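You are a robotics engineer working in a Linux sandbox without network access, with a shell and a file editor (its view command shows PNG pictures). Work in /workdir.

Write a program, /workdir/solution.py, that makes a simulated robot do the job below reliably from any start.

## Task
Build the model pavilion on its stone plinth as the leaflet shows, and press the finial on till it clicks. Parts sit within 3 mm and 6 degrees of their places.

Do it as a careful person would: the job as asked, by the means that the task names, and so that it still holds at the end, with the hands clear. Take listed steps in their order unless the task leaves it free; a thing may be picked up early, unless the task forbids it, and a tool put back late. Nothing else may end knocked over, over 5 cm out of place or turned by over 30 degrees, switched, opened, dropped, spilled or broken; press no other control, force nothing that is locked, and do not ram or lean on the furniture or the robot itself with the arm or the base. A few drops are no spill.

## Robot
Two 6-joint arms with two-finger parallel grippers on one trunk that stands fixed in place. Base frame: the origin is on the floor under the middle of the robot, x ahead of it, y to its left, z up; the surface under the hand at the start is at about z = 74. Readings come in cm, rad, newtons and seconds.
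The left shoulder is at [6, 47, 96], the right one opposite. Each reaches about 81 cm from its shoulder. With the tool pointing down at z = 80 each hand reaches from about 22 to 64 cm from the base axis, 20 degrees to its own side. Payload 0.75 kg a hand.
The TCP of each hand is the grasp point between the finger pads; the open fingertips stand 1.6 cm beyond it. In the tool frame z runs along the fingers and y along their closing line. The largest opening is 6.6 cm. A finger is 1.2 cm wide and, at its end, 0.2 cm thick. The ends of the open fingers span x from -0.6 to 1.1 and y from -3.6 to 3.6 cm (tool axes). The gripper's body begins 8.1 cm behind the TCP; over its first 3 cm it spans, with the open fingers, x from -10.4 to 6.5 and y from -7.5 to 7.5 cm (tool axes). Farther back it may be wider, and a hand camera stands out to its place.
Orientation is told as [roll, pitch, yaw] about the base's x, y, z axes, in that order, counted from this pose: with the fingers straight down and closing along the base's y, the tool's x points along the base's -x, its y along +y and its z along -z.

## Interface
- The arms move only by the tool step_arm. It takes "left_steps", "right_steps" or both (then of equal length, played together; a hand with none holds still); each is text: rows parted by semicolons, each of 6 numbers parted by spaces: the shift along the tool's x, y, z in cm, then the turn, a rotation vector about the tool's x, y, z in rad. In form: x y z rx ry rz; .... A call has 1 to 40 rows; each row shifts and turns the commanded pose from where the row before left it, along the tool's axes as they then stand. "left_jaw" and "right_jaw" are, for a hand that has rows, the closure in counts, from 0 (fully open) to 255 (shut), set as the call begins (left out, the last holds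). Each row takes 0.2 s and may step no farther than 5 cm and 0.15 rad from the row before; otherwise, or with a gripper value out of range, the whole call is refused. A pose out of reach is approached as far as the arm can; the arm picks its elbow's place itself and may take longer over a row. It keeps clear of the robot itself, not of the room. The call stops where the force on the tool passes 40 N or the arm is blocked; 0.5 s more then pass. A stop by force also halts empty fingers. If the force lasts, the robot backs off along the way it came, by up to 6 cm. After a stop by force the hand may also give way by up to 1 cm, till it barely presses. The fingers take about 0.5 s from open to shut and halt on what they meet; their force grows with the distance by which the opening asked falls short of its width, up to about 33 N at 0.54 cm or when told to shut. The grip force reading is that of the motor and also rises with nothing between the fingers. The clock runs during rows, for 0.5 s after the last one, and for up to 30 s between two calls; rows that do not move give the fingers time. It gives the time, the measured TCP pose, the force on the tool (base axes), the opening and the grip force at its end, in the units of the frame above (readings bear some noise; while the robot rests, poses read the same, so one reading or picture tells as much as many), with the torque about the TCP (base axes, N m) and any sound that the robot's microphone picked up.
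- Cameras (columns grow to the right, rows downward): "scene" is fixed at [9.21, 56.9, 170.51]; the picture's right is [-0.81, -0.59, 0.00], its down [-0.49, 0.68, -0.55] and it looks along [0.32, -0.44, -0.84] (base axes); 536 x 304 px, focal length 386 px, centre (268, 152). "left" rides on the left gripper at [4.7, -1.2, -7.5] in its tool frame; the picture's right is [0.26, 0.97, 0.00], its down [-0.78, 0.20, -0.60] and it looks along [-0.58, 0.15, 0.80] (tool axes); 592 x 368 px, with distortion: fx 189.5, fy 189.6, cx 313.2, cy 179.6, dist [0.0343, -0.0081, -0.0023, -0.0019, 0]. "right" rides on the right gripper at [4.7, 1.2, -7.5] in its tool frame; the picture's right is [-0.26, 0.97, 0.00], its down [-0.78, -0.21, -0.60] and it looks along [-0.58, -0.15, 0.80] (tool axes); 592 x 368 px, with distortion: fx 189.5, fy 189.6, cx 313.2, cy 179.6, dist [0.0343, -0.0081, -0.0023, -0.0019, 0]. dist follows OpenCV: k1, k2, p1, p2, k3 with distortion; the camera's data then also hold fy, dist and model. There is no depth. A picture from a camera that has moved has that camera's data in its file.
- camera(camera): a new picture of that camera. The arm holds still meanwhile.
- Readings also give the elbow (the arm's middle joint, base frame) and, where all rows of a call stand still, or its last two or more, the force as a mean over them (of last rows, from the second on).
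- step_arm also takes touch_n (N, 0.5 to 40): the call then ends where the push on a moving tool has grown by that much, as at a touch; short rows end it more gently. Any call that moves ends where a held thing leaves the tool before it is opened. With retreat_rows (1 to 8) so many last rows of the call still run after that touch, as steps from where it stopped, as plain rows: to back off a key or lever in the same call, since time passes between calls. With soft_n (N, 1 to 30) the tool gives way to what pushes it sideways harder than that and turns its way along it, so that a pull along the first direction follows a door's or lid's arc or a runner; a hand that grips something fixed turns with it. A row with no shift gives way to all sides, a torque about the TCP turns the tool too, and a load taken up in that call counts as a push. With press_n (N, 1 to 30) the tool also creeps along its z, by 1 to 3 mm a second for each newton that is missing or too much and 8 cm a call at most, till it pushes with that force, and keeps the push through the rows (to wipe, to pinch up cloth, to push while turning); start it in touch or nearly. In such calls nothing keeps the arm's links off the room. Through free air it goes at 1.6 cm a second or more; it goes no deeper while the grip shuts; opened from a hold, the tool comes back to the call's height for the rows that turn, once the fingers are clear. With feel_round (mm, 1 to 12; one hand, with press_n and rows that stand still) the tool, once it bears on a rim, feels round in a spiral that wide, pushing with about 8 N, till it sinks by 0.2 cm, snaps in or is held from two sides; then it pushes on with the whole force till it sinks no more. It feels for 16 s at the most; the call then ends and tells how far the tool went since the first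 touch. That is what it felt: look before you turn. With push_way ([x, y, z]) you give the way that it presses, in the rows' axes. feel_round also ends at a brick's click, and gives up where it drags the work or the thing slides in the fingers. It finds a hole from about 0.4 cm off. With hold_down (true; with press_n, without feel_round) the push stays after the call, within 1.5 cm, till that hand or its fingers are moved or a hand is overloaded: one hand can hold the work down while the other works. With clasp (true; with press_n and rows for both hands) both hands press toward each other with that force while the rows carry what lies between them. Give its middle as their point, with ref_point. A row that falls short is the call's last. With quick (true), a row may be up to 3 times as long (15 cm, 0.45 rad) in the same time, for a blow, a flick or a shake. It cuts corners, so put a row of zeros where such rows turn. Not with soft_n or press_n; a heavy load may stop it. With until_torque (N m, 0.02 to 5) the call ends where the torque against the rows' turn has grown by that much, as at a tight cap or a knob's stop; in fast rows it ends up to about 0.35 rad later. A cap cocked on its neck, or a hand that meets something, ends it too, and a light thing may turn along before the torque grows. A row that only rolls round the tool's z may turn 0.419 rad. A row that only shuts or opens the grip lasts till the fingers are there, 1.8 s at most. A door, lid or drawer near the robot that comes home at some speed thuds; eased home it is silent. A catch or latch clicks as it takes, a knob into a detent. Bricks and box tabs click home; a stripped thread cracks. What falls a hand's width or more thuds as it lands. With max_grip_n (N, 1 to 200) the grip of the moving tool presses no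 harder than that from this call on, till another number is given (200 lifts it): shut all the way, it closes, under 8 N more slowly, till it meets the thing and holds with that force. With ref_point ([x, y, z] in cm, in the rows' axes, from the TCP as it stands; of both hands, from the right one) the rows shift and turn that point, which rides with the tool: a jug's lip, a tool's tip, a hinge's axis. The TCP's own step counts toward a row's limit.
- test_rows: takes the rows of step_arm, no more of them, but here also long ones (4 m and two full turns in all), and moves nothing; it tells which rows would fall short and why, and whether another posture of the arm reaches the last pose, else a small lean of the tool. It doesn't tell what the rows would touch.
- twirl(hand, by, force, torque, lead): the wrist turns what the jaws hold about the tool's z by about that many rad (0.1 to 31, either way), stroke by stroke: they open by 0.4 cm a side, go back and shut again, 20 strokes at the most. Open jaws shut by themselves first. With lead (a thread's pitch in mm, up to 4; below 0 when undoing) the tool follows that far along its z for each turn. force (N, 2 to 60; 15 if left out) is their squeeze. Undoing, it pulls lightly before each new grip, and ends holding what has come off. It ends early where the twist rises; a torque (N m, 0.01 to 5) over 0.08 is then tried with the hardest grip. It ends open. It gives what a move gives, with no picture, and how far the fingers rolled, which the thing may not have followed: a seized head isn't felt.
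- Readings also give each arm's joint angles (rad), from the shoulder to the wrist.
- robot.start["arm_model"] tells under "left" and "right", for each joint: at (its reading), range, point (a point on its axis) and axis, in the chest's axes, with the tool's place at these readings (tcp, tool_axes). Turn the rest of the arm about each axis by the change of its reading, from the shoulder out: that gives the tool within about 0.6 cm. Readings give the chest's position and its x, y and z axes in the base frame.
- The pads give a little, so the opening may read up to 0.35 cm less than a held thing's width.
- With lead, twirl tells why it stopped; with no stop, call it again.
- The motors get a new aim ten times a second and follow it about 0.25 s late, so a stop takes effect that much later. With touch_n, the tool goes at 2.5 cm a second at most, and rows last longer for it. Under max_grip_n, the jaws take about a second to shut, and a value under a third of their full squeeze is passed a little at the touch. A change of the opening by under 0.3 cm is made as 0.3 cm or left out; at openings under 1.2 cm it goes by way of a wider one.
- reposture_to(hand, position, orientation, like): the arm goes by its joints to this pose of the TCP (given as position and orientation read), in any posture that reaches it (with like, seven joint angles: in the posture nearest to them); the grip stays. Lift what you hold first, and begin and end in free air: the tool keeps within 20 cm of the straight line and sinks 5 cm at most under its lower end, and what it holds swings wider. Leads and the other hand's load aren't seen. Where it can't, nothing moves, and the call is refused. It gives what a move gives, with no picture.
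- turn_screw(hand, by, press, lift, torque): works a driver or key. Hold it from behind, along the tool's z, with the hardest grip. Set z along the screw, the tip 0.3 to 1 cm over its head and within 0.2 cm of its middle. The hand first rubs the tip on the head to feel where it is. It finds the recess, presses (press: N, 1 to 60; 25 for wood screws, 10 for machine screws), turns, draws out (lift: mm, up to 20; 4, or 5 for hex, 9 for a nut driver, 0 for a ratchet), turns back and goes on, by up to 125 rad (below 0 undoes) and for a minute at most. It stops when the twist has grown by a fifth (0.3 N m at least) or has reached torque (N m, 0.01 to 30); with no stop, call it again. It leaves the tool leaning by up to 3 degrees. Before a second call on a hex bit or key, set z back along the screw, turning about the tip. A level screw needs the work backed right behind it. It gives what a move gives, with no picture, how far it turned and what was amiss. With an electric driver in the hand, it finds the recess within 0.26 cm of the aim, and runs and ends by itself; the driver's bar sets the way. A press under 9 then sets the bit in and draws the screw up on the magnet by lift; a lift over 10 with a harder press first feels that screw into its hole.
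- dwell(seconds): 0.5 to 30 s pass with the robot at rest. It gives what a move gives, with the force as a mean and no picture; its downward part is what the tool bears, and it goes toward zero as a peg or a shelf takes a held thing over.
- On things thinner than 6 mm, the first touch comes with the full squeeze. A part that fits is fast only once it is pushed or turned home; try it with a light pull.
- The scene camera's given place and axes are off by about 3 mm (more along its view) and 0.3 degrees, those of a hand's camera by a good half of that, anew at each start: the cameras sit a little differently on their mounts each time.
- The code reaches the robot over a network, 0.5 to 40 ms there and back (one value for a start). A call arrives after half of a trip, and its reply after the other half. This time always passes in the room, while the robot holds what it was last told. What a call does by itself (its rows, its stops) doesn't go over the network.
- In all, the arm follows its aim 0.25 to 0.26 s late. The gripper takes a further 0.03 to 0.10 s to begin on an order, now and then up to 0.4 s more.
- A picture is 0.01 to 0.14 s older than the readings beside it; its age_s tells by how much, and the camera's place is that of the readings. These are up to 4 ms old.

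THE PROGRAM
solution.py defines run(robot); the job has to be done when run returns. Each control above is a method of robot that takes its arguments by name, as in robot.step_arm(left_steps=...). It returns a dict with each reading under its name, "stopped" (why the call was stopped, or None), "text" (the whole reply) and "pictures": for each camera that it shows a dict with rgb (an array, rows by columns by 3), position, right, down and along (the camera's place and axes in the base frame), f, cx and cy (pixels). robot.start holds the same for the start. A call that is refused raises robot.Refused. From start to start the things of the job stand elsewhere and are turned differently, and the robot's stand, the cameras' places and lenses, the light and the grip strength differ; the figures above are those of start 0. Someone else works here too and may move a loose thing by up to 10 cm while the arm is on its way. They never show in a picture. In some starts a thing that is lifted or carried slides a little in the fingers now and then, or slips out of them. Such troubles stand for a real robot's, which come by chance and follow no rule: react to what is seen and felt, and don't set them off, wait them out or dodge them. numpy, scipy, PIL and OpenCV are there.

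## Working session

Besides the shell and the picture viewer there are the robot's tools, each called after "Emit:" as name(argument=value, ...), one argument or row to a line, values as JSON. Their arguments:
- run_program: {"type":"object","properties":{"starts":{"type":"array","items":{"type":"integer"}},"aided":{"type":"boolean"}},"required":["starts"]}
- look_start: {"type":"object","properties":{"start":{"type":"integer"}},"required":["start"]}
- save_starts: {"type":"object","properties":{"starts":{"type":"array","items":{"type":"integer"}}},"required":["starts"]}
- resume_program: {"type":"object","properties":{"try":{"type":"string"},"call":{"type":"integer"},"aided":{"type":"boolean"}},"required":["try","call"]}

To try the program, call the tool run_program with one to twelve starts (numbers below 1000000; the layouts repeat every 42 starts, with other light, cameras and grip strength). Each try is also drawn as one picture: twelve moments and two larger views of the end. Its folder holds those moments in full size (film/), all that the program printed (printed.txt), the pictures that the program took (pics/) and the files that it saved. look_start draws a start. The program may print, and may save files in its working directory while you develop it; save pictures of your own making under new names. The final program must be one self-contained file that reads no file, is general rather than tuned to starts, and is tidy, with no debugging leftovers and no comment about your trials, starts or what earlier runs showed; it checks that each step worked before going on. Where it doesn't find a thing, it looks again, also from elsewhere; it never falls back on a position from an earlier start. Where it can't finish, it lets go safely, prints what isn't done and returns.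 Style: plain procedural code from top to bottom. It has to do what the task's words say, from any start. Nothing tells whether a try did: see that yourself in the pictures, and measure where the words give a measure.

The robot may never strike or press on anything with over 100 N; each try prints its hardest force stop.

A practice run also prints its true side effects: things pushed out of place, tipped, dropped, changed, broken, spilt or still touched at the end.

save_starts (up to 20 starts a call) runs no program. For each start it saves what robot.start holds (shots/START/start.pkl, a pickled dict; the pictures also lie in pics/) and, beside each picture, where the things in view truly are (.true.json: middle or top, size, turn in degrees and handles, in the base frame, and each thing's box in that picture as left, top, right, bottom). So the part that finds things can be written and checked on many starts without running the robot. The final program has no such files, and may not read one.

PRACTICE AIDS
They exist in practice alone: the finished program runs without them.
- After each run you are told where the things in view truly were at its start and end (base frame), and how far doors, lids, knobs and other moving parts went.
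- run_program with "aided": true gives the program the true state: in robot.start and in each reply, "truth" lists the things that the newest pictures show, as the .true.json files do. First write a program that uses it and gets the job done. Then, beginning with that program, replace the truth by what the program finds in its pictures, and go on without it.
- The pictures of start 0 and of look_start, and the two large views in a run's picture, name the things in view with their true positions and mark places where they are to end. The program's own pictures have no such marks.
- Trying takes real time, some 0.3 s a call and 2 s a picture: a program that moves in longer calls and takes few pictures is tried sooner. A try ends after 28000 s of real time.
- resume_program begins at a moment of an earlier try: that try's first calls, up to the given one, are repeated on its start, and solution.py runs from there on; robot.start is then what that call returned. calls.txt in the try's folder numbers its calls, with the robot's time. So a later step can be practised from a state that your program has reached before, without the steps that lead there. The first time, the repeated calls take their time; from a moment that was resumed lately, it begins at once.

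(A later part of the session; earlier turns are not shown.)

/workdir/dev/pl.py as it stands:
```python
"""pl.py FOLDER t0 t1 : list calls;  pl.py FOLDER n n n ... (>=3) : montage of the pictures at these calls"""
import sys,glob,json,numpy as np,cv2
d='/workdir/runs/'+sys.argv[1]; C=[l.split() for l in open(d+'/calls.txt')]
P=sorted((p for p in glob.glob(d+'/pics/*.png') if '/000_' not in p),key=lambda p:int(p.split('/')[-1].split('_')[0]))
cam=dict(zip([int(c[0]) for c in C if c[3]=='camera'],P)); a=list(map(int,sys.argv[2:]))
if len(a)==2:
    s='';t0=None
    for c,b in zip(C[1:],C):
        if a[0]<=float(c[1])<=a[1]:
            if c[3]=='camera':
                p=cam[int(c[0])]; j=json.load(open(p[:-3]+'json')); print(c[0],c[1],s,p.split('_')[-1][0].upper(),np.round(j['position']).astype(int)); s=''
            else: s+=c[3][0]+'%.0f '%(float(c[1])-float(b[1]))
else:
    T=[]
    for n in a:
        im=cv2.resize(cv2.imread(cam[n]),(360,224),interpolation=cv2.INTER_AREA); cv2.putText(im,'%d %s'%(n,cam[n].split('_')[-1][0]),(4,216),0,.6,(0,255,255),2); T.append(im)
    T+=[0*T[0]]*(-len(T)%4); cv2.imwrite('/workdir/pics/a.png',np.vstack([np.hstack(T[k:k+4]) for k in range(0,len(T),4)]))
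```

```bash
cd /workdir; cat src/80_steps*
```

```text
# ---------------------------------------------------------------- seating a part

def slots(kind, support, places, depth, reach, *leeways, inset=0.0):
    """The places on the plinth that one of the leaflet's steps fills.

    A part goes depth into its support, and its fit reaches out by reach. A leeway tells by how much it may
    miss along x, along y and in turn as it passes the rim. A part with two leeways goes in one end after
    the other, each aimed inset toward the middle.
    """
    return [{'kind': kind, 'support': support, 'place': place, 'depth': depth, 'reach': reach,
             'leeways': np.array(leeways), 'inset': inset} for place in places]


STEPS = [
    slots('table', 'plinth', shift([1.6 * Z]), 0.8, 0, (0.055, 0.055, 9)),
    slots('railing', 'plinth', spin(Z, QUARTER * np.array([0, 1, 3])) @ shift([0, BAY, 1.6]), 0.8, 4.2,
          (0.2, 0.04, 0.03), (0.1, 0.15, 0.06), inset=0.25),
    slots('column', 'plinth', shift(at_height(CORNERS, 1.0)), 1.4, 0, (0.045, 0.045, 9)),
    slots('beam', 'column', shift([[0, y, 11.2] for y in (-BAY, BAY)]), 1.3, BAY, (0.1, 0.1, 0.018)),
    slots('beam', 'beam', shift([[x, 0, 12.6] for x in (-BAY, BAY)]) @ spin(Z, QUARTER) @ OVERTURNED, 0.7, BAY,
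          (0.045, 0.12, 0.015), (0.045, 0.15, 0.04)),
    slots('large roof', 'beam', shift([11.9 * Z]), 0.7, 4.6, (0.07, 0.07, 0.015)),
    slots('lantern', 'large roof', shift([16.3 * Z]), 0.8, 2.1, (0.045, 0.045, 0.02)),
    slots('small roof', 'lantern', shift([19.4 * Z]), 0.7, 1.7, (0.05, 0.05, 0.025)),
    slots('finial', 'small roof', shift([23.9 * Z]), 0.9, 0, (0.06, 0.06, 9)),
]
DIP = 0.6
SUNK = 0.63
HOME = 0.3


def supports_of(world, slot, place):
    return [thing for thing in on_site(world, 'plinth')
            if thing['kind'] == slot['support'] and length(thing['place'][:2, 3] - place[:2, 3]) < 9]


def goal_of(world, slot, point=np.zeros(3)):
    """The pose that a point of a part has in its slot, going by where the tops of its supports have been seen."""
    base, place = world['plinth']['pose'], slot['place'] @ shift(point)
    meant, seen = [], []
    for thing in supports_of(world, slot, place):
        points = thing['shape']['points']
        top = points[points[:, 2] > points[:, 2].max() - 0.01]
        meant += list(carry(base @ thing['place'], top))
        seen += list(carry(thing['pose'], top))
    meant_middle, seen_middle = np.mean(meant, 0), np.mean(seen, 0)
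    turn = np.angle(np.vdot((meant - meant_middle) @ [1, 1j, 0], (seen - seen_middle) @ [1, 1j, 0]))
    return shift(seen_middle) @ spin(Z, turn) @ shift(-meant_middle) @ base @ place


def lean_under(world, slot):
    """How far a loosely fitting part on top of the columns is likely to end off its place.

    That is as far as its supports have been seen to stand off theirs, and as the arm drifts outward while it sinks.
    """
    if slot['support'] in ('plinth', slot['kind']) or slot['kind'] == 'finial':
        return np.zeros(2)
    offset = np.mean([thing['seen'] - thing['place'] for thing in supports_of(world, slot, slot['place'])], 0)
    return np.clip((world['plinth']['pose'] @ offset)[:2, 3] + [0.04, 0], -0.15, 0.15)


def turned_to(world, slot, part):
    """A slot, in that of its symmetries which is nearest to how a part stands."""
    places = slot['place'] @ symmetries(part['kind'])
    return dict(slot, place=places[((world['plinth']['pose'] @ places)[:, :3, 0] @ part['pose'][:3, 0]).argmax()])


def height_over(world, slot, part):
    """How far the highest side of a part's fit stands over its slot; infinite where it is not over it."""
    goal = goal_of(world, turned_to(world, slot, part))
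    miss = difference(part['pose'], goal)
    tilt = abs(goal[:3, 1] @ miss[3:]) if part['kind'] in ('railing', 'beam') else length(miss[3:5])
    note('  height', miss[2] + tilt * slot['reach'], miss * [10, 10, 10, 1000, 1000, 1000]) if length(miss) < 3 else 0
    swung = abs(miss[5]) * BAY * (part['kind'] == 'beam')
    over = length(miss[:2]) + swung < 0.6 and miss[2] > -0.7 and length(miss[3:]) < 0.2
    return miss[2] + tilt * slot['reach'] if over else np.inf


def is_home(world, slot, part):
    """Whether a part sits in its slot. Less is allowed a long part, whose one end may still lie on the rim."""
    if part['kind'] == 'finial':
        return 'clicked' in part
    return height_over(world, slot, part) <= (0.18 if part['kind'] in ('railing', 'beam') else HOME)


def entries(world, arm, slot):
    """The points of a held part that have yet to pass the rim, in turn, each with its goal and leeway."""
    part, depth, reach = arm['held'], slot['depth'], slot['reach']
    if len(slot['leeways']) == 1:
        sunk = height_over(world, slot, part) < SUNK * depth
        return [] if sunk else [(np.zeros(3), goal_of(world, slot), slot['leeways'][0])]
    upright = np.sign(slot['place'][2, 2])
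    ends = {side: np.array([side * reach, 0, 2 * depth * (upright < 0)]) for side in (1, -1)}
    goals = {side: goal_of(world, slot, end - side * slot['inset'] * X) for side, end in ends.items()}
    misses = {side: (part['pose'] @ shift(end) - goals[side])[:3, 3] for side, end in ends.items()}
    sunk = [side for side, miss in misses.items() if -1 < miss[2] < SUNK * depth and length(miss[:2]) < 0.6]
    pad, camera = carry(inverse(arm['grip']), np.array([PAD, CAMERA_MOUNT[arm['hand']][:3, 3]]))[:, 0]
    lowest = min(ends, key=lambda side: misses[side][2])
    first = lowest if misses[lowest][2] < depth - 0.15 else np.sign(-pad if abs(pad) > 1.7 else camera + 1.5)
    skew = np.cross(goals[1][:3, 0], unit((goals[1] - goals[-1])[:3, 3]))[2]
    slant = spin(Z, upright * skew) @ spin(Y, upright * first * DIP / (2 * reach))
    return [(ends[side], goals[side] @ slant, leeway)
            for side, leeway in zip((first, -first), slot['leeways']) if side not in sunk]


def hovering(world, arm, slot, gap):
    """The tool's pose in which the point of its part that goes in next is a gap over the rim."""
    point, goal, _ = entries(world, arm, slot)[0]
    return shift((slot['depth'] + gap) * Z) @ goal @ shift(-point) @ inverse(arm['grip'])


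def approach(world, arm, slot):
    """Brings a held part high over its slot, and down to the rim where there is most room; tells if it is there."""
    if not entries(world, arm, slot):
        return True
    things = without(surroundings(world, arm), *supports_of(world, slot, slot['place']))
    asides = shift(at_height(np.vstack([circle(radius, 8) for radius in (0, 0.8, 1.6)]), 0))
    joints = joints_for(arm, asides[:, None] @ [hovering(world, arm, slot, gap) for gap in (0.8, 2.5, 4, 5.5)])
    levels = np.isfinite(strain(joints, GRACE)).cumprod(1).sum(1)
    best = (arm_room(arm, joints[:, 0], things, 1.5) + 10 * (levels > 1)).argmax()
    return (travel(world, arm, joints[best, max(levels[best] - 1, 1)]) and grip_unchanged(world, arm)
            and all(glide(world, arm, asides[best] @ hovering(world, arm, slot, gap), 0.3 * gap) for gap in (3, 1)))


def watch(world, worker, tool, group, slot):
    """Brings the other hand's camera to where it best shows a part at its slot, clear of the worker's tool pose."""
    watcher, part = other_arm(world, worker), group[0][0]
    groups = [group] + site_groups(world, 'plinth')
    things = surroundings(world, watcher) + arm_things(worker, joints_for(worker, tool))
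    things += hand_things(tool @ BACKED_OFF, WIDE_OPEN) + hand_things(shift(3 * Z) @ tool, worker['width'])
    things += [make_thing(part['kind'], shift(height * Z) @ goal_of(world, slot)) for height in (0, 2)]
    own = view_from(world, worker, worker['joints'])
    postures = np.vstack([vantages(world, watcher, part['pose'][:3, 3], near, 1.4 * near, things)[:12]
                          for near in (11, 15, 21, 29)])[:32]
    rows = []
    for point in np.outer([1, -1], slot['reach'] * X):
        goal = goal_of(world, slot, point)
        supports = [freedom(thing, groups, goal[:3, 3])
                    for thing in supports_of(world, slot, slot['place'] @ shift(point))]
        relative = freedom(part, groups, goal[:3, 3]) - np.mean(supports, 0)
        rows += list(weighing(goal, slot['leeways'][0], 0.5, 1).T @ relative)
    rows = np.pad(rows, ((0, 0), (0, 12)))

    def doubt(joints):
        views = [dict(own), view_from(world, watcher, joints)]
        _, information = fit(views, groups, world['things'], (0,), 4 * VIEW_SLACK)
        return np.trace(rows @ np.linalg.solve(information + np.eye(len(information)), rows.T))

    return any(travel(world, watcher, joints, WIDE_OPEN, alone=False) for joints in sorted(postures, key=doubt)[:4])


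def sight(world, group, least=0.3):
    """Measures a part and the pavilion with both hands' cameras; tells whether both show, the part by least or more."""
    shares = measure(world, list(world['arms'].values()), [group] + site_groups(world, 'plinth'), 4 * VIEW_SLACK)
    if shares[1:].max() < 0.35 and len(on_site(world, 'plinth')) == 1:
        lose(world, world['plinth'])
    return shares[0] > least and shares[1:].max() >= 0.35


def weighing(goal, leeway, height, tilt):
    """The matrix that weighs the six figures of a miss at goal: the less leeway, the more."""
    weights = [0.05 / leeway[0], 0.05 / leeway[1], height, tilt, tilt, 0.05 / leeway[2]]
    return np.kron(np.eye(2), spin(Z, yaw_of(goal))[:3, :3]) * weights


def lower(world, arm, frame, goal, leeway, rim_height, floor, lean=np.zeros(2)):
    """Lowers a frame riding on the tool in small steps to floor over its goal, and past the rim only while in line.

    Past the rim, the play in the fit is used to make up for lean. It ends early where the part is held up,
    and on top of the columns, which give way, also where it sinks much less than it is told to.
    """
    friction = friction_of(arm)
    miss = difference(goal, tool_pose(arm) @ frame)
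    waited = stalled = behind = 0
    for count in range(30):
        over, off = -miss[2] - rim_height, miss @ weighing(goal, leeway, 0, 0)
        if -miss[2] < floor or stalled >= (3 if over < 0.15 else 5) or (behind > 0.55 and goal[2, 3] > TABLE_Z + 10):
            break
        if over > 0.15 and not stalled:
            friction = friction_of(arm)
        allowed = 0.05 + 0.003 * waited
        descend = over < -0.15 or length(off) < allowed + 0.1 * max(over - 0.15, 0) + 0.04 * (over < 0.05)
        step = miss * [0.8, 0.8, 0, 0.5, 0.5, 0.8]
        if over < -0.15:
            step = 0.5 * step - np.r_[1.1 * lean, np.clip(-miss[2] - floor + 0.05, 0.15, 0.3), 0, 0, 0]
            creep(world, arm, frame, step, np.eye(6)[:, :3])
        elif over > 0.15 and (count == 0 or abs(off[5]) > allowed or (not descend and waited % 5 == 4)):
            descend = False
            poise(world, arm, frame, step, weighing(goal, leeway, 0.1, 1))
        else:
            step[2] = -0.17 if descend else np.clip(0.25 - over, -0.17, 0.2)
            creep(world, arm, frame, step, weighing(goal, leeway, 1 if descend else 0.3 if over > 0.1 else 0.7, 0))
        note('  lower', miss @ weighing(goal, [0.005, 0.005, 5e-5], 10, 1000), descend, stalled)
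        before, miss = miss, difference(goal, tool_pose(arm) @ frame)
        waited += not descend
        sunk = miss[2] - before[2]
        stalled = 0 if sunk > 0.04 else stalled + (1 if descend else 0.5 * (step[2] < -0.1))
        behind = max(behind - step[2] - sunk, 0) * (over < 0.15)
    ease_off(world, arm, friction)


def line_up(world, arm, slot):
    """Brings a held part over its slot: only a little up from a rim that it has just missed, else clear of it."""
    point, goal, _ = entries(world, arm, slot)[0]
    miss = difference(arm['held']['pose'] @ shift(point), goal)
    if miss[2] < slot['depth'] + 0.45:
        if miss[2] > 0 and length(miss[:2]) < 0.5 and length(miss[3:]) < 0.12:
            return glide(world, arm, hovering(world, arm, slot, 0.3), 0.18)
        glide(world, arm, shift((slot['depth'] + 0.8 - miss[2]) * Z) @ tool_pose(arm))
    return glide(world, arm, hovering(world, arm, slot, 0.7), 0.3)


def lay_in(world, arm, slot, point, goal, leeway):
    """Brings down the second end of a held part; a railing is slid against the far end of its slot for that."""
    frame = arm['grip'] @ shift(point)
    if slot['kind'] == 'railing':
        way = -np.sign(point[0]) * goal[:3, 0]
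        slide = max(way @ (goal - tool_pose(arm) @ frame)[:3, 3], 0.15) * way
        shove(world, arm, frame, slide - np.outer([0.05, 0.05, 0.05, 0.3, 0.6, 0.6], Z),
              2.5 * way - np.outer([0, 0, 0, 1, 4, 4], Z))
    else:
        lower(world, arm, frame, goal, leeway, slot['depth'], 0.06)


def insert(world, arm, slot):
    """Works a held part into its slot, end by end and with a look after each move; tells whether it may be let go.

    What stays on the rim is raised and tried again, aimed off by a growing scatter.
    """
    part, misses, lowered, laid = arm['held'], 0, False, 0
    for _ in range(18):
        if 'clicked' in part or not sight(world, in_hand(arm), 0.42 if part['kind'] == 'finial' else 0.3):
            break
        ways = entries(world, arm, slot)
        begun = len(ways) < len(slot['leeways'])
        if not ways or (begun and laid == 2):
            return True
        point, goal, leeway = ways[0]
        miss = difference(goal, part['pose'] @ shift(point))
        note('  insert', len(ways), lowered, point[0], miss @ weighing(goal, [0.005, 0.005, 5e-5], 10, 1000))
        laid = laid + 1 if begun else 0
        if begun:
            lay_in(world, arm, slot, point, goal, leeway)
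        elif lowered and misses == 4:
            break
        elif lowered or length(miss * [1, 1, 0, 8, 8, 5]) > 0.4:
            misses, lowered = misses + lowered, False
            line_up(world, arm, slot)
        else:
            aside = shift(world['random'].normal(0, min(0.012 * misses, 0.05), 3) * [1, 1, 0])
            floor = slot['depth'] - 0.36 if ways[1:] else 0.06
            lower(world, arm, arm['grip'] @ shift(point), aside @ goal, leeway, slot['depth'], floor,
                  lean_under(world, slot))
            lowered = True
    return 'clicked' in part


def check(world, part, slot):
    """Looks where a part that is free of the hands has come to rest; where it does not show, it counts as lost."""
    part['pose'] = nudged(part['pose'], 0.5 * difference(goal_of(world, slot), part['pose']))
    if not (sight(world, ([part], LET_GO)) or 'clicked' in part):
        lose(world, part)


def astride(world, slot):
    """Where an upper beam is set down first: beside the lower ones' notches.

    That is on their inner side if it can be pushed from there, since a load on the outer side tips them up.
    """
    inner = min(1, -1, key=lambda side: length((slot['place'] @ shift(side * Y))[:2, 3]))
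    handy = poke_costs(world, shift(slot['depth'] * Z) @ goal_of(world, slot) @ flank(0, inner)).min() < 1.2
    return dict(slot, place=shift(slot['depth'] * Z) @ slot['place'] @ shift(0.55 * (inner if handy else -inner) * Y))


def seat(world, arm, slot):
    """Puts a held part into its slot; once it is in, lets go and looks how it sits."""
    part, aim = arm['held'], astride(world, slot) if slot['kind'] == slot['support'] else slot
    if not (approach(world, arm, aim)
            and watch(world, arm, goal_of(world, aim) @ inverse(arm['grip']), in_hand(arm), aim)):
        return
    if not insert(world, arm, aim):
        for rise in slot['depth'] + 0.8, 3.5 * (slot['support'] == 'plinth'):
            glide(world, arm, shift(rise * Z) @ tool_pose(arm))
        return
    if part['kind'] == 'finial':
        bear_on(world, arm, arm['grip'], -Z, 1.2)
    let_go(world, arm, arm['width'] + 1.7)
    part['nudges'] = 0
    check(world, part, aim)


# ---------------------------------------------------------------- pushing with the fingertips

READY = shift(-0.6 * X)
PUSH_HEIGHT = 0.8


def poke_costs(world, touch):
    """For each arm and poke: the cost of making ready to push at this pose, along its x."""
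    things = [ROOM] + without(world['things'], *(arm['held'] for arm in world['arms'].values()))
    return np.array([tool_costs(world['arms'][hand], touch @ READY @ pokes(), 0, things) for hand in HANDS])


def flank(along, side):
    """The pose, in a beam's frame, at which it is pushed from one side."""
    return shift([along, 0.8 * side, PUSH_HEIGHT]) @ spin(Z, -QUARTER * side)


def touch_for(world, slot, part):
    """Where, in its own frame, a beam or railing on its slot's rim has to be pushed; None if that cannot help."""
    if part['kind'] not in ('railing', 'beam') or part['pose'][2, 2] * slot['place'][2, 2] < 0.95:
        return None
    ends = np.outer([1, -1], slot['reach'] * X) + PUSH_HEIGHT * Z
    misses = np.array([(inverse(goal_of(world, slot, end)) @ part['pose'] @ shift(end))[:3, 3] for end in ends])
    heights = np.abs(misses[:, 2]) / slot['depth']
    high, raised = heights.argmax(), heights > 0.5 * heights.max()
    if np.abs(misses).max() > 2 or (heights.min() > 0.7 and slot['kind'] != slot['support']):
        return None
    sideways = misses[raised, 1].mean()
    if part['kind'] == 'railing' or heights[high] > 1.5 or (abs(sideways) < 0.12 and part.get('nudges', 0) % 2):
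        side = np.sign(ends[high, 0] if part['kind'] == 'railing' else misses[high, 0])
        return shift([side * part['shape']['points'][:, 0].max(), 0, PUSH_HEIGHT]) @ spin(Z, QUARTER * (1 + side))
    return flank(0.5 * ends[raised, 0].mean(), np.sign(sideways))


def nudge(world, part, slot):
    """Pushes a part that lies on its slot's rim so that it drops in; tells whether there was a way to try."""
    slot = turned_to(world, slot, part)
    touch = touch_for(world, slot, part)
    part['nudges'] = part.get('nudges', 0) + (touch is not None)
    if touch is None or part['nudges'] > 6:
        return False
    costs = poke_costs(world, part['pose'] @ touch)
    which, best = np.unravel_index((costs + world['random'].uniform(0, 0.1, costs.shape)).argmin(), costs.shape)
    arm, ready, group = world['arms'][HANDS[which]], touch @ READY @ pokes()[best], ([part], LET_GO)
    if np.isinf(costs.min()) or not travel(world, arm, joints_for(arm, part['pose'] @ ready @ BACKED_OFF), 0):
        return False
    if not (watch(world, arm, part['pose'] @ ready, group, slot) and sight(world, group)):
        lose(world, part)
    elif not is_home(world, slot, part):
        tool, way = part['pose'] @ ready, (part['pose'] @ touch)[:3, 0]
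        if come_up(world, arm, tool):
            distance = way @ (goal_of(world, slot) @ touch @ pokes()[best] - tool_pose(arm))[:3, 3] + 0.35
            note('  nudge', touch[:3, 3], touch[:3, 0], distance)
            shove(world, arm, FINGERTIP, np.outer(np.linspace(0.3, distance, 8), way), np.zeros(3))
        back_off(world, arm, tool)
        check(world, part, slot)
    return True


def strokes_on(part):
    """Ways to shift a lying part: the fingertips' start and stroke, how far they press down, and the pose left.

    They push square to its sides or, pressed on the top of a flat part, drag it toward a shoulder.
    """
    points, middle = carry(part['pose'], part['shape']['points']), middle_of(part)
    box = at_height(cv2.boxPoints(cv2.minAreaRect(np.float32(points[:, :2]))), max(points[:, 2].min(), TABLE_Z) + 0.35)

    def pose_after(place, way, distance):
        lever = np.cross(place - middle, way)[2]
        turn = distance * lever / (lever ** 2 + part['shape']['radius'] ** 2 / 3)
        return shift(middle + (distance - turn * lever) * way) @ spin(Z, turn) @ shift(-middle) @ part['pose']

    for k, distance in itertools.product(range(4), (2, 3.5, 5)):
        side, inward, height = box[k - 1] - box[k], unit(box[k - 2] - box[k - 1]), np.ptp(points[:, 2])
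        for share, lead in itertools.product((0.1, 0.3, 0.5, 0.7, 0.9) if length(side) > 6 else (0.5,), (1.2, 2.2)):
            place = box[k] + share * side
            yield place - lead * inward, (distance + 0.8) * inward, 0, pose_after(place, inward, distance)
        for shoulder in SHOULDER.values() if height < 1.9 else ():
            place = box[k] + side / 2 + 1.2 * inward + height * Z
            way = unit((shoulder - place) * [1, 1, 0])
            yield place - 0.3 * way, distance * way, 1.6, pose_after(place, way, 0.8 * distance)


def awkwardness(world, part, pose):
    """How hard a part would be to take in this pose; where it could not be taken, the nearer and freer the better."""
    grasps = symmetries(part['kind'])[:, None] @ grasps_of(part['kind'])
    others, probes = without(world['things'], part), carry(pose, part['shape']['probes'])
    costs = [hold_costs(arm, part['kind'], pose, grasps, [ROOM] + others, GRACE) for arm in world['arms'].values()]
    ease = np.exp(-np.array(costs)).sum() + 1e-3
    return cdist(probes, list(SHOULDER.values())).min() / 3 - np.log(ease) - 5 * gaps(probes, others, 0.6).min()


def rake(world, part):
    """Shifts a part that no hand can grip toward where that is easier; tells whether there was a way to try."""
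    others, leans = [ROOM] + without(world['things'], part), spin(Y, QUARTER) @ pokes()[::3]
    present, least, best = awkwardness(world, part, part['pose']), np.inf, None
    ways = [(awkwardness(world, part, pose) + world['random'].uniform(0, 0.5), *way) for *way, pose in strokes_on(part)]
    for cost, start, stroke, depth in sorted(ways, key=lambda way: way[0]):
        for arm in world['arms'].values() if cost < min(least, present + 0.25) else ():
            tools = shift(start) @ leans
            costs = cost + np.maximum(tool_costs(arm, tools, 0, others + [part]),
                                      tool_costs(arm, shift(stroke) @ tools, 0, others))
            if costs.min() < least:
                least, best = costs.min(), (arm, inverse(part['pose']) @ tools[costs.argmin()], stroke, depth)
    if best is None:
        return False
    arm, ready, stroke, depth = best
    note('  rake', least, present, (ready @ FINGERTIP)[:3, 3], stroke, depth, (part['pose'] @ ready)[:3, 2])
    if reach_for(world, arm, part, ready):
        if come_up(world, arm, part['pose'] @ ready, 0):
            for share in 0, 1:
                glide(world, arm, shift(share * stroke - depth * Z) @ part['pose'] @ ready, 0.5 + 2 * depth)
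        back_off(world, arm, tool_pose(arm))
        lose(world, part)
    return True


def pull_plinth(world, arm, way, distance):
    """Pinches the plinth by the wall beside a railing's slot and pulls; gives the shift that this has made."""
    plinth, opening = world['plinth'], 3.2
    walls = np.array([slot['place'] @ shift([x, 1.75, 0.8]) for slot in STEPS[1] for x in (-2.6, 0, 2.6)])
    frames = np.array([shift(PAD) @ spin(Y, tilt) @ spin(Z, turn)
                       for tilt in np.radians(np.arange(130, 231, 5)) for turn in (0, np.pi)])
    costs = tool_costs(arm, plinth['pose'] @ walls[:, None] @ inverse(frames), opening,
                       [ROOM] + without(world['things'], plinth))
    costs += 0.15 * np.abs(np.cross(walls[:, :3, 3] @ plinth['pose'][:3, :3].T, way)[:, 2:])
    where, how = np.unravel_index(costs.argmin(), costs.shape)
    grasp, groups = walls[where] @ inverse(frames[how]), [([plinth], ON_TABLE)]
    note('  wall', costs.min(), where, 130 + 5 * (how // 2) - 180)
    if not (np.isfinite(costs.min())
            and travel(world, arm, joints_for(arm, plinth['pose'] @ grasp @ BACKED_OFF), WIDE_OPEN)
            and still_there(world, arm, groups)):
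        return np.zeros(3)
    before = plinth['pose']
    if come_up(world, arm, shift(1.3 * Z) @ before @ grasp, opening):
        lower(world, arm, frames[how], before @ walls[where], (0.5, 0.08, 0.1), 0.8, 0.2)
        play(world, arm, [], 5, 0)
        if abs(arm['width'] + PAD_GIVE - 2.35) < 0.3:
            held = inverse(tool_pose(arm)) @ before
            bear_on(world, arm, frames[how], way, distance)
            plinth['pose'] = shift((tool_pose(arm) @ held - before)[:3, 3] * [1, 1, 0]) @ before
        play(world, arm, [], 3, arm['width'] + 0.35)
    back_off(world, arm, tool_pose(arm))
    still_there(world, arm, groups)
    return (plinth['pose'] - before)[:3, 3]
```

```bash
cd /workdir/dev; python3 pl.py 048_start4003 877 881 884 895 2>&1 | tail -3; sed -n 1,110p ../src/70_grasps.py; cat ../runs/048_start4003/printed.txt; cat x1.py
```

```text
# ---------------------------------------------------------------- choosing grasps

PAD = np.array([0.33, 0, 0.9])
PAD_GIVE = 0.09
FINGERTIP = shift([0.36, 0, 1.6])
BACKED_OFF = shift(-6 * Z)
PINCHES = {  # the width between the fingers, how many turns about z leave the part as it was, and where to pinch
    'table': (3.8, 24, shift([3.45 * Z])),
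    'railing': (0.6, 2, np.r_[shift([[x, 0, 3.6] for x in (-3.3, 0, 3.3)]),
                              [shift([x, -0.55 * side, 2.1]) @ spin(X, side * QUARTER)
                               for x in (-2.5, 2.5) for side in (1, -1)]]),
    'column': (1.6, 24, shift(np.outer([2, 5.5, 7.5, 9.3], Z))),
    'beam': (1.6, 2, np.array([roll @ shift([x, 0, 1]) for roll in LOOK_ALIKES['beam']
                               for x in (-7, -3.7, 0, 3.7, 7)])),
    'large roof': (5.1, 4, shift([4.95 * Z])),
    'lantern': (4.2, 4, shift([3 * Z])),
    'small roof': (2.35, 4, spin(Z, np.radians(np.arange(0, 90, 15))) @ shift(4.15 * Z)),
    'finial': (1.33, 24, shift([2.55 * Z, 0.85 * Z])),
}
HANDOVER_COST, STOP_COST, GRACE_COST = 1.5, 2.0, 8.0
GRACE = 0.1


def symmetries(kind):
    count = PINCHES[kind][1]
    return spin(Z, np.arange(count) * 2 * np.pi / count)


def width_in(kind, grasps):
    """How wide a part is between the fingers in these grasps."""
    if kind == 'finial':
        return np.where(carry(grasps, PAD[None])[..., 0, 2] < 1.7, 2.29, PINCHES[kind][0])
    return np.where(np.abs(grasps[..., 2, 1]) > 0.7, SHAPES[kind]['points'][:, 2].max(), PINCHES[kind][0])


def opening_for(kind, grasps):
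    return np.minimum(width_in(kind, grasps) + 1.6, WIDE_OPEN)


@functools.cache
def grasps_of(kind):
    """Tool poses, in a part's frame, in which only the finger pads meet the part."""
    most = 150 if kind in ('table', 'lantern', 'finial') else 105
    tilts = spin(Y, np.pi - np.radians(np.arange(-most, most + 1, 15 if kind in ('beam', 'column') else 7.5)))
    grasps = (PINCHES[kind][2][:, None] @ tilts @ shift(-PAD)).reshape(-1, 4, 4)
    return grasps[hand_room(grasps, width_in(kind, grasps) + 0.3, [make_thing(kind, UPRIGHT)]) > 0.1]


@functools.cache
def pokes():
    """Tool poses in which the shut fingertips, coming along x, are the first to touch a face at the origin."""
    turns = random_turns(8000, np.random.default_rng(0))
    turns = turns[turns[:, 0, 2] > 0.45]
    return turns @ shift(-np.clip(turns[:, 0, :3] / 0.3, -1, 1) * [0.5, 0.2, 0]) @ inverse(FINGERTIP)


def tool_costs(arm, tools, openings, things, grace=0.0):
    """How awkward it is to bring a tool to these poses and back; infinite where an arm cannot.

    With grace, the margins that are kept in planning may be used up.
    """
    costs = strain(joints_for(arm, tools), grace)
    room = np.where(np.isfinite(costs), 1.0, -1.0)
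    openings = np.broadcast_to(openings, room.shape)
    for stage in tools, tools @ BACKED_OFF, tools @ shift(-3 * Z), shift(3 * Z) @ tools:
        able = room > -3 * grace
        joints, empty = joints_for(arm, stage[able]), dict(arm, width=openings[able], held=None)
        reached = strain(joints, grace) < np.inf
        room[able] = np.minimum(room[able], np.where(reached, arm_room(empty, joints, things, 1), -1))
    costs = costs + 0.4 * (1 - room) + 2 * np.maximum(-room, 0) + 0.3 * np.maximum(tools[..., 2, 0], 0)
    return np.where(room > -3 * grace, costs, np.inf)


def hold_costs(arm, kind, poses, grasps, things, grace=0.0):
    """How awkward it is to take or leave a part in these poses with these grasps."""
    return tool_costs(arm, poses @ grasps, opening_for(kind, grasps), things, grace)


def pick_costs(world, arm, part, grasps):
    """The cost of taking a part from where it lies with each of these grasps; it is high where only grace allows it."""
    things = [ROOM] + without(world['things'], part)
    strict, lenient = (hold_costs(arm, part['kind'], part['pose'], grasps, things, grace) for grace in (0, GRACE))
    return np.minimum(strict, lenient + GRACE_COST)


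def wobble(grasps):
    """How readily a part turns in these grasps when it is pushed from below."""
    pads = carry(grasps, PAD[None])[..., 0, :]
    return (length(pads[..., :2]) / 3.2) ** 2 + 0.05 * pads[..., 2]


def place_costs(arm, kind, goal, grasps, things, grace=0.0):
    """The cost of putting a part at its goal, for each of its symmetries and each grasp.

    It is less where the part stays clear of the hand's camera, and its foot within that camera's picture.
    """
    cameras = grasps @ CAMERA_MOUNT[arm['hand']]
    camera_gap = gaps(cameras[:, :3, 3], [make_thing(kind, UPRIGHT)])
    foot_row = project(dict(arm['lens'], pose=np.eye(4)), inverse(cameras)[:, :3, 3])[0][:, 1]
    return (3 * hold_costs(arm, kind, goal @ symmetries(kind)[:, None], grasps, things, grace)
            + wobble(grasps) + 0.2 * (6 - camera_gap) + 1.3 * ramp(-foot_row, -30, 60))


def meeting_costs(kind, grasp):
    """For each symmetry and grasp of a part: how near a second hand comes to the one that holds it."""
    own, radii = hand_balls(opening_for(kind, grasp))
    theirs = carry(symmetries(kind)[:, None] @ grasps_of(kind), hand_balls(opening_for(kind, grasps_of(kind)))[0])
    room = np.array([(cdist(each.reshape(-1, 3), carry(grasp, own)) - radii).min(1) for each in theirs])
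    room = (room.reshape(theirs.shape[:-1]) - radii).min(-1)
    cost = HANDOVER_COST * (1 if kind in ('railing', 'column', 'beam') else 3)
Not done. Not seen in place: column, column, column, column, railing, railing, railing, table, large roof, lantern, small roof, finial
for _n in 'bear_on shove lay_in approach check pull_plinth effort look_over reopen survey travel glide measure close_on let_go watch lower line_up insert seek find_in plan_for rake lose set_aside'.split(): _trace(_n)
for _n in 'fill pick_up hand_over put_down seat nudge'.split(): _trace(_n,True)
```

View /workdir/pics/a.png

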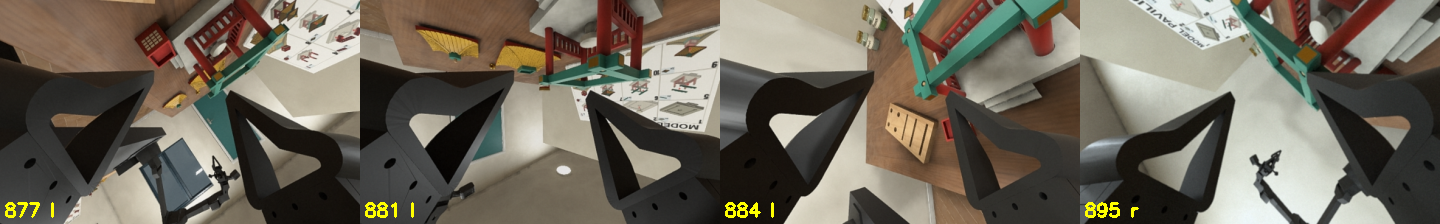

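```bash
cd /workdir/dev; python3 pl.py 048_start4003 861 862 870 871 2>&1 | tail -3; cat tail.py; cat lg.py; cat dry.py | head -60
```

```text
# ================= development harness
import pickle as _pk, time as _time, traceback as _tb, copy as _copy, zlib as _zl, base64 as _b64
_F=[0,550,9999]; _LOG=[]; _W=[None]; _N=[0]
def _strip(o,memo=None):
    memo={} if memo is None else memo
    if id(o) in memo: return memo[id(o)]
    if isinstance(o,dict):
        d=memo[id(o)]={}
        for k,v in o.items():
            if k not in ('shape','robot','light','maps','blind'): d[k]=_strip(v,memo)
        return d
    if isinstance(o,(list,tuple)): return type(o)(_strip(v,memo) for v in o)
    return _copy.deepcopy(o)
def _dress(o,seen=None):
    seen=set() if seen is None else seen
    if id(o) in seen: return o
    if isinstance(o,dict):
        seen.add(id(o))
        for v in list(o.values()): _dress(v,seen)
        if 'kind' in o and 'pose' in o: o['shape']=SHAPES[o['kind']]
    elif isinstance(o,(list,tuple)):
        for v in o: _dress(v,seen)
    return o
def note(*a):
    _LOG.append({'op':'note','n':_N[0],'text':' '.join(np.array2string(np.asarray(x),precision=3,suppress_small=True,max_line_width=200) if isinstance(x,(np.ndarray,float,np.floating)) else str(x) for x in a)})
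class _Spy:
    def __init__(s,r): s.r=r; s.start=r.start; s.Refused=r.Refused
    def __getattr__(s,name):
        def f(**kw):
            if _N[0]-_F[0]>_F[1] or _N[0]>_F[2]: raise RuntimeError('slot takes too long')
            _N[0]+=1; e={'op':name,'kw':kw,'n':_N[0],'cpu':_time.process_time()}; _LOG.append(e)
            r=getattr(s.r,name)(**kw); e['reply']=q=dict(r); name=='camera' or q.pop('truth',0)
            if r.get('pictures'): q['pictures']={k:dict(p,rgb=cv2.imencode('.png',p['rgb'])[1]) for k,p in r['pictures'].items()}
            w=_W[0]
            if w:
                if name=='camera': e['world']=_strip(w)
                e['cmd']={h:a['command'].copy() for h,a in w['arms'].items()}
            return r
        return f
_mk=make_world
def make_world(robot):
    _W[0]=_mk(robot); return _W[0]
def _brief(x):
    if isinstance(x,dict) and 'cost' in x: return 'plan(%.2f %s %s)'%(x['cost'],_brief(x.get('arm')),_brief(x.get('part')))
    if isinstance(x,dict): return x.get('kind') and '%s@%s'%(x['kind'],x['pose'][:3,3].round(1) if 'pose' in x else '') or x.get('hand') or ('' if 'arms' in x else '{}')
    if isinstance(x,tuple): return '('+' '.join(_brief(v) for v in x)+')'
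    if isinstance(x,(float,np.floating)): return '%.2f'%x
    if isinstance(x,np.ndarray): return str(x.round(2)) if x.size<7 else '.'
    if isinstance(x,list): return str(np.round(x,2)) if x and isinstance(x[0],float) else '[%d]'%len(x)
    return str(x)
def _trace(name,snap=False):
    f=globals().get(name)
    if f is None: return
    def g(*a,**k):
        if name=='fill': _F[0]=_N[0]
        if snap and _W[0]: _LOG.append({'op':'snap','name':name,'n':_N[0],'state':_strip((_W[0],a[1:]))})
        n=_N[0]; t=_time.process_time(); r=f(*a,**k); note('%s[%d]'%(name,n),*[b for b in map(_brief,a) if len(b)>1 and name!='measure'],'->',_brief(r),'%.1fs'%(_time.process_time()-t)); return r
    globals()[name]=g
_measure=measure
def measure(world,arms,groups,*a):
    r=_measure(world,arms,groups,*a); _LOG.append({'op':'fit','n':_N[0],'world':_strip(world),'part':([i for i,t in enumerate(world['things']) if t is groups[0][0][0]]+[0])[0]}); return r
def _resume(robot,blob):
    w,a=_dress(_pk.loads(_zl.decompress(_b64.b64decode(blob)))); w['robot']=robot; _W[0]=w; return w,a
_run=globals().get('run')
def run(robot):
    t=_time.time()
    try: (globals().get('trial') or _run)(_Spy(robot))
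    except Exception as x: print(repr(x),_tb.extract_tb(x.__traceback__)[-1][1:3]); note(" < ".join("%s:%d"%(f.name,f.lineno) for f in _tb.extract_tb(x.__traceback__)[::-1]),repr(x))
    if _W[0]: _LOG.append({'op':'snap','name':'end','n':_N[0],'state':_strip((_W[0],()))})
    print('calls',_N[0],'pictures',sum(e['op']=='camera' for e in _LOG),'cpu %.0f real %.0f'%(_time.process_time(),_time.time()-t))
    b=_pk.dumps(_LOG)
    for k in range(0,len(b),30000000): open('log.part%02d'%(k//30000000),'wb').write(b[k:k+30000000])
import glob,pickle
def load(run,st):
    d='/workdir/runs/%03d_start%s/'%(int(run),st); parts=sorted(glob.glob(d+'log.part*')) or [d+'log.pkl']
    return pickle.loads(b''.join(open(p,'rb').read() for p in parts))
"""dry.py starts: the whole job on a kinematic robot, without pictures"""
exec(open('/workdir/dev/lab.py').read())
class Sim:
    Refused=ValueError
    def __init__(s,w):
        s.w=w; s.g=np.random.default_rng(0); s.lag=np.array([5.5,13,10,2.5,2.5,6.5])*1e-3; s.n=0
        s.q={h:DRAWN_IN.copy() for h in HANDS}; s.c={h:forward(DRAWN_IN) for h in HANDS}; s.o={h:6.6 for h in HANDS}; s.width=0
    def r(s):
        o={'stopped':None,'text':s.__dict__.pop('text','')}; s.n+=1
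        for h in HANDS:
            T=forward(s.q[h]); o|={h+'_position':T[:3,3]+SHOULDER[h],h+'_orientation':Rotation.from_matrix(T[:3,:3]*[-1,1,-1]).as_euler('xyz'),h+'_width':s.o[h],h+'_ft_force':[0,0,0],h+'_joint angles':list(np.insert((s.q[h]/.00153).round(),2,0))}
        return o
    def reposture_to(s,**k): return s.r()
    def camera(s,camera): s.n+=1; return {'pictures':{camera:{'rgb':np.zeros((368,592,3),np.uint8)}}}
    def step_arm(s,**k):
        h='left' if 'left_steps' in k else 'right'
        if h+'_jaw' in k: s.o[h]=max(6.6*(1-k[h+'_jaw']/255),s.width)
        for r in k[h+'_steps'].split(';'):
            r=np.array(r.split(),float); assert length(r[:3])<5 and length(r[3:])<.15
            s.c[h]=s.c[h]@nudged(np.eye(4),r); a=backward(nudged(s.c[h],np.r_[s.g.normal(0,.02,3),0,0,0]))-usual_sag(s.q[h])*1.2; s.q[h]=np.clip(s.q[h],a-s.lag,a+s.lag)
        return s.r()
OUT=[]
def wrap(name,pre=None,post=None):
    f=G[name]
    def g(*a,**k):
        if pre: pre(*a)
        r=f(*a,**k)
        if post: post(r,*a)
        return r
    G[name]=g
def note(*a): a[0]=='  wall' and OUT.append('(%.1f %d %d)'%a[1:])
def measure(w,arms,groups,vs):
    w['robot'].n+=len(arms); p=groups[0][0][0]
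    if groups[0][1] is LET_GO: p['pose']=p['true']
    return np.ones(1+len(arms))
def seek(w,lost):
    OUT.append('k'); w['lost'],w['things']=without(w['lost'],lost),w['things']+[lost]; return True
def pre_check(w,p,slot):
    g=goal_of(w,slot); p['true']=g
    if p['kind']=='railing' and not p['nudges'] and w['random'].uniform()<.5: p['true']=g@shift([.4,0,.4])@spin(Y,-.095)
wrap('check',pre_check)
wrap('close_on',lambda w,a,p,g:setattr(w['robot'],'width',float(width_in(p['kind'],g))-.09),lambda r,w,*a:setattr(w['robot'],'width',0))
wrap('pull_plinth',lambda w,*a:setattr(w['robot'],'width',2.26),lambda r,w,*a:setattr(w['robot'],'width',0))
wrap('bear_on',lambda w,*a:setattr(w['robot'],'text','heard: snap'))
for n,c in {'pick_up':'p','hand_over':'h','put_down':'d','set_aside':'A','seat':'.','lower':'v','lay_in':'s','pull_plinth':'u','approach':'a','insert':'i'}.items(): wrap(n,None,lambda r,*a,c=c:OUT.append(c.upper() if r is False else c))
wrap('nudge',None,lambda r,w,p,s:OUT.append('n' if r else 'N'*(touch_for(w,turned_to(w,s,p),p) is not None)))
wrap('travel',None,lambda r,*a:OUT.append('T'*(not r)))
wrap('fill',lambda w,s,a:OUT.append(' %s%d:'%(s['kind'][:2],w['robot'].n)),lambda r,*a:OUT.append('' if r else 'FAIL'))
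_s=shove
def shove(w,a,f,s,forces): _s(w,a,f,s,0*forces)
_m=look_over
def look_over(w,k): return _m(w,k)[:0]
wrap("plan_for",None,lambda r,w,*a:OUT.append("" if r["cost"]<50 else "[inf %s %s]"%(r["part"]["pose"][:3,3].round(1),[round(float(c.min()),1) for c in r["onward"].values()])))
for st in map(int,sys.argv[1:]):
    w=layout(st); w['plinth']['place']=UPRIGHT; upgrade(w); w['robot']=Sim(w); OUT.clear(); t=time.time(); P=w['plinth']['pose']; w.setdefault('lost',[])
    for h,a in w['arms'].items(): a.update(command=forward(DRAWN_IN),sag=np.zeros(6),lag=USUAL_LAG,doubt=(0.3*USUAL_LAG[:,None,None])**2*np.eye(2),fixed=False,held=None,drift=np.eye(4))
    take_readings(w,w['robot'].r()); build(w); withdraw(w)
    print(st,''.join(OUT),w['robot'].n,(w['plinth']['pose']-P)[:2,3],'%.0fs'%(time.time()-t),flush=True)
```

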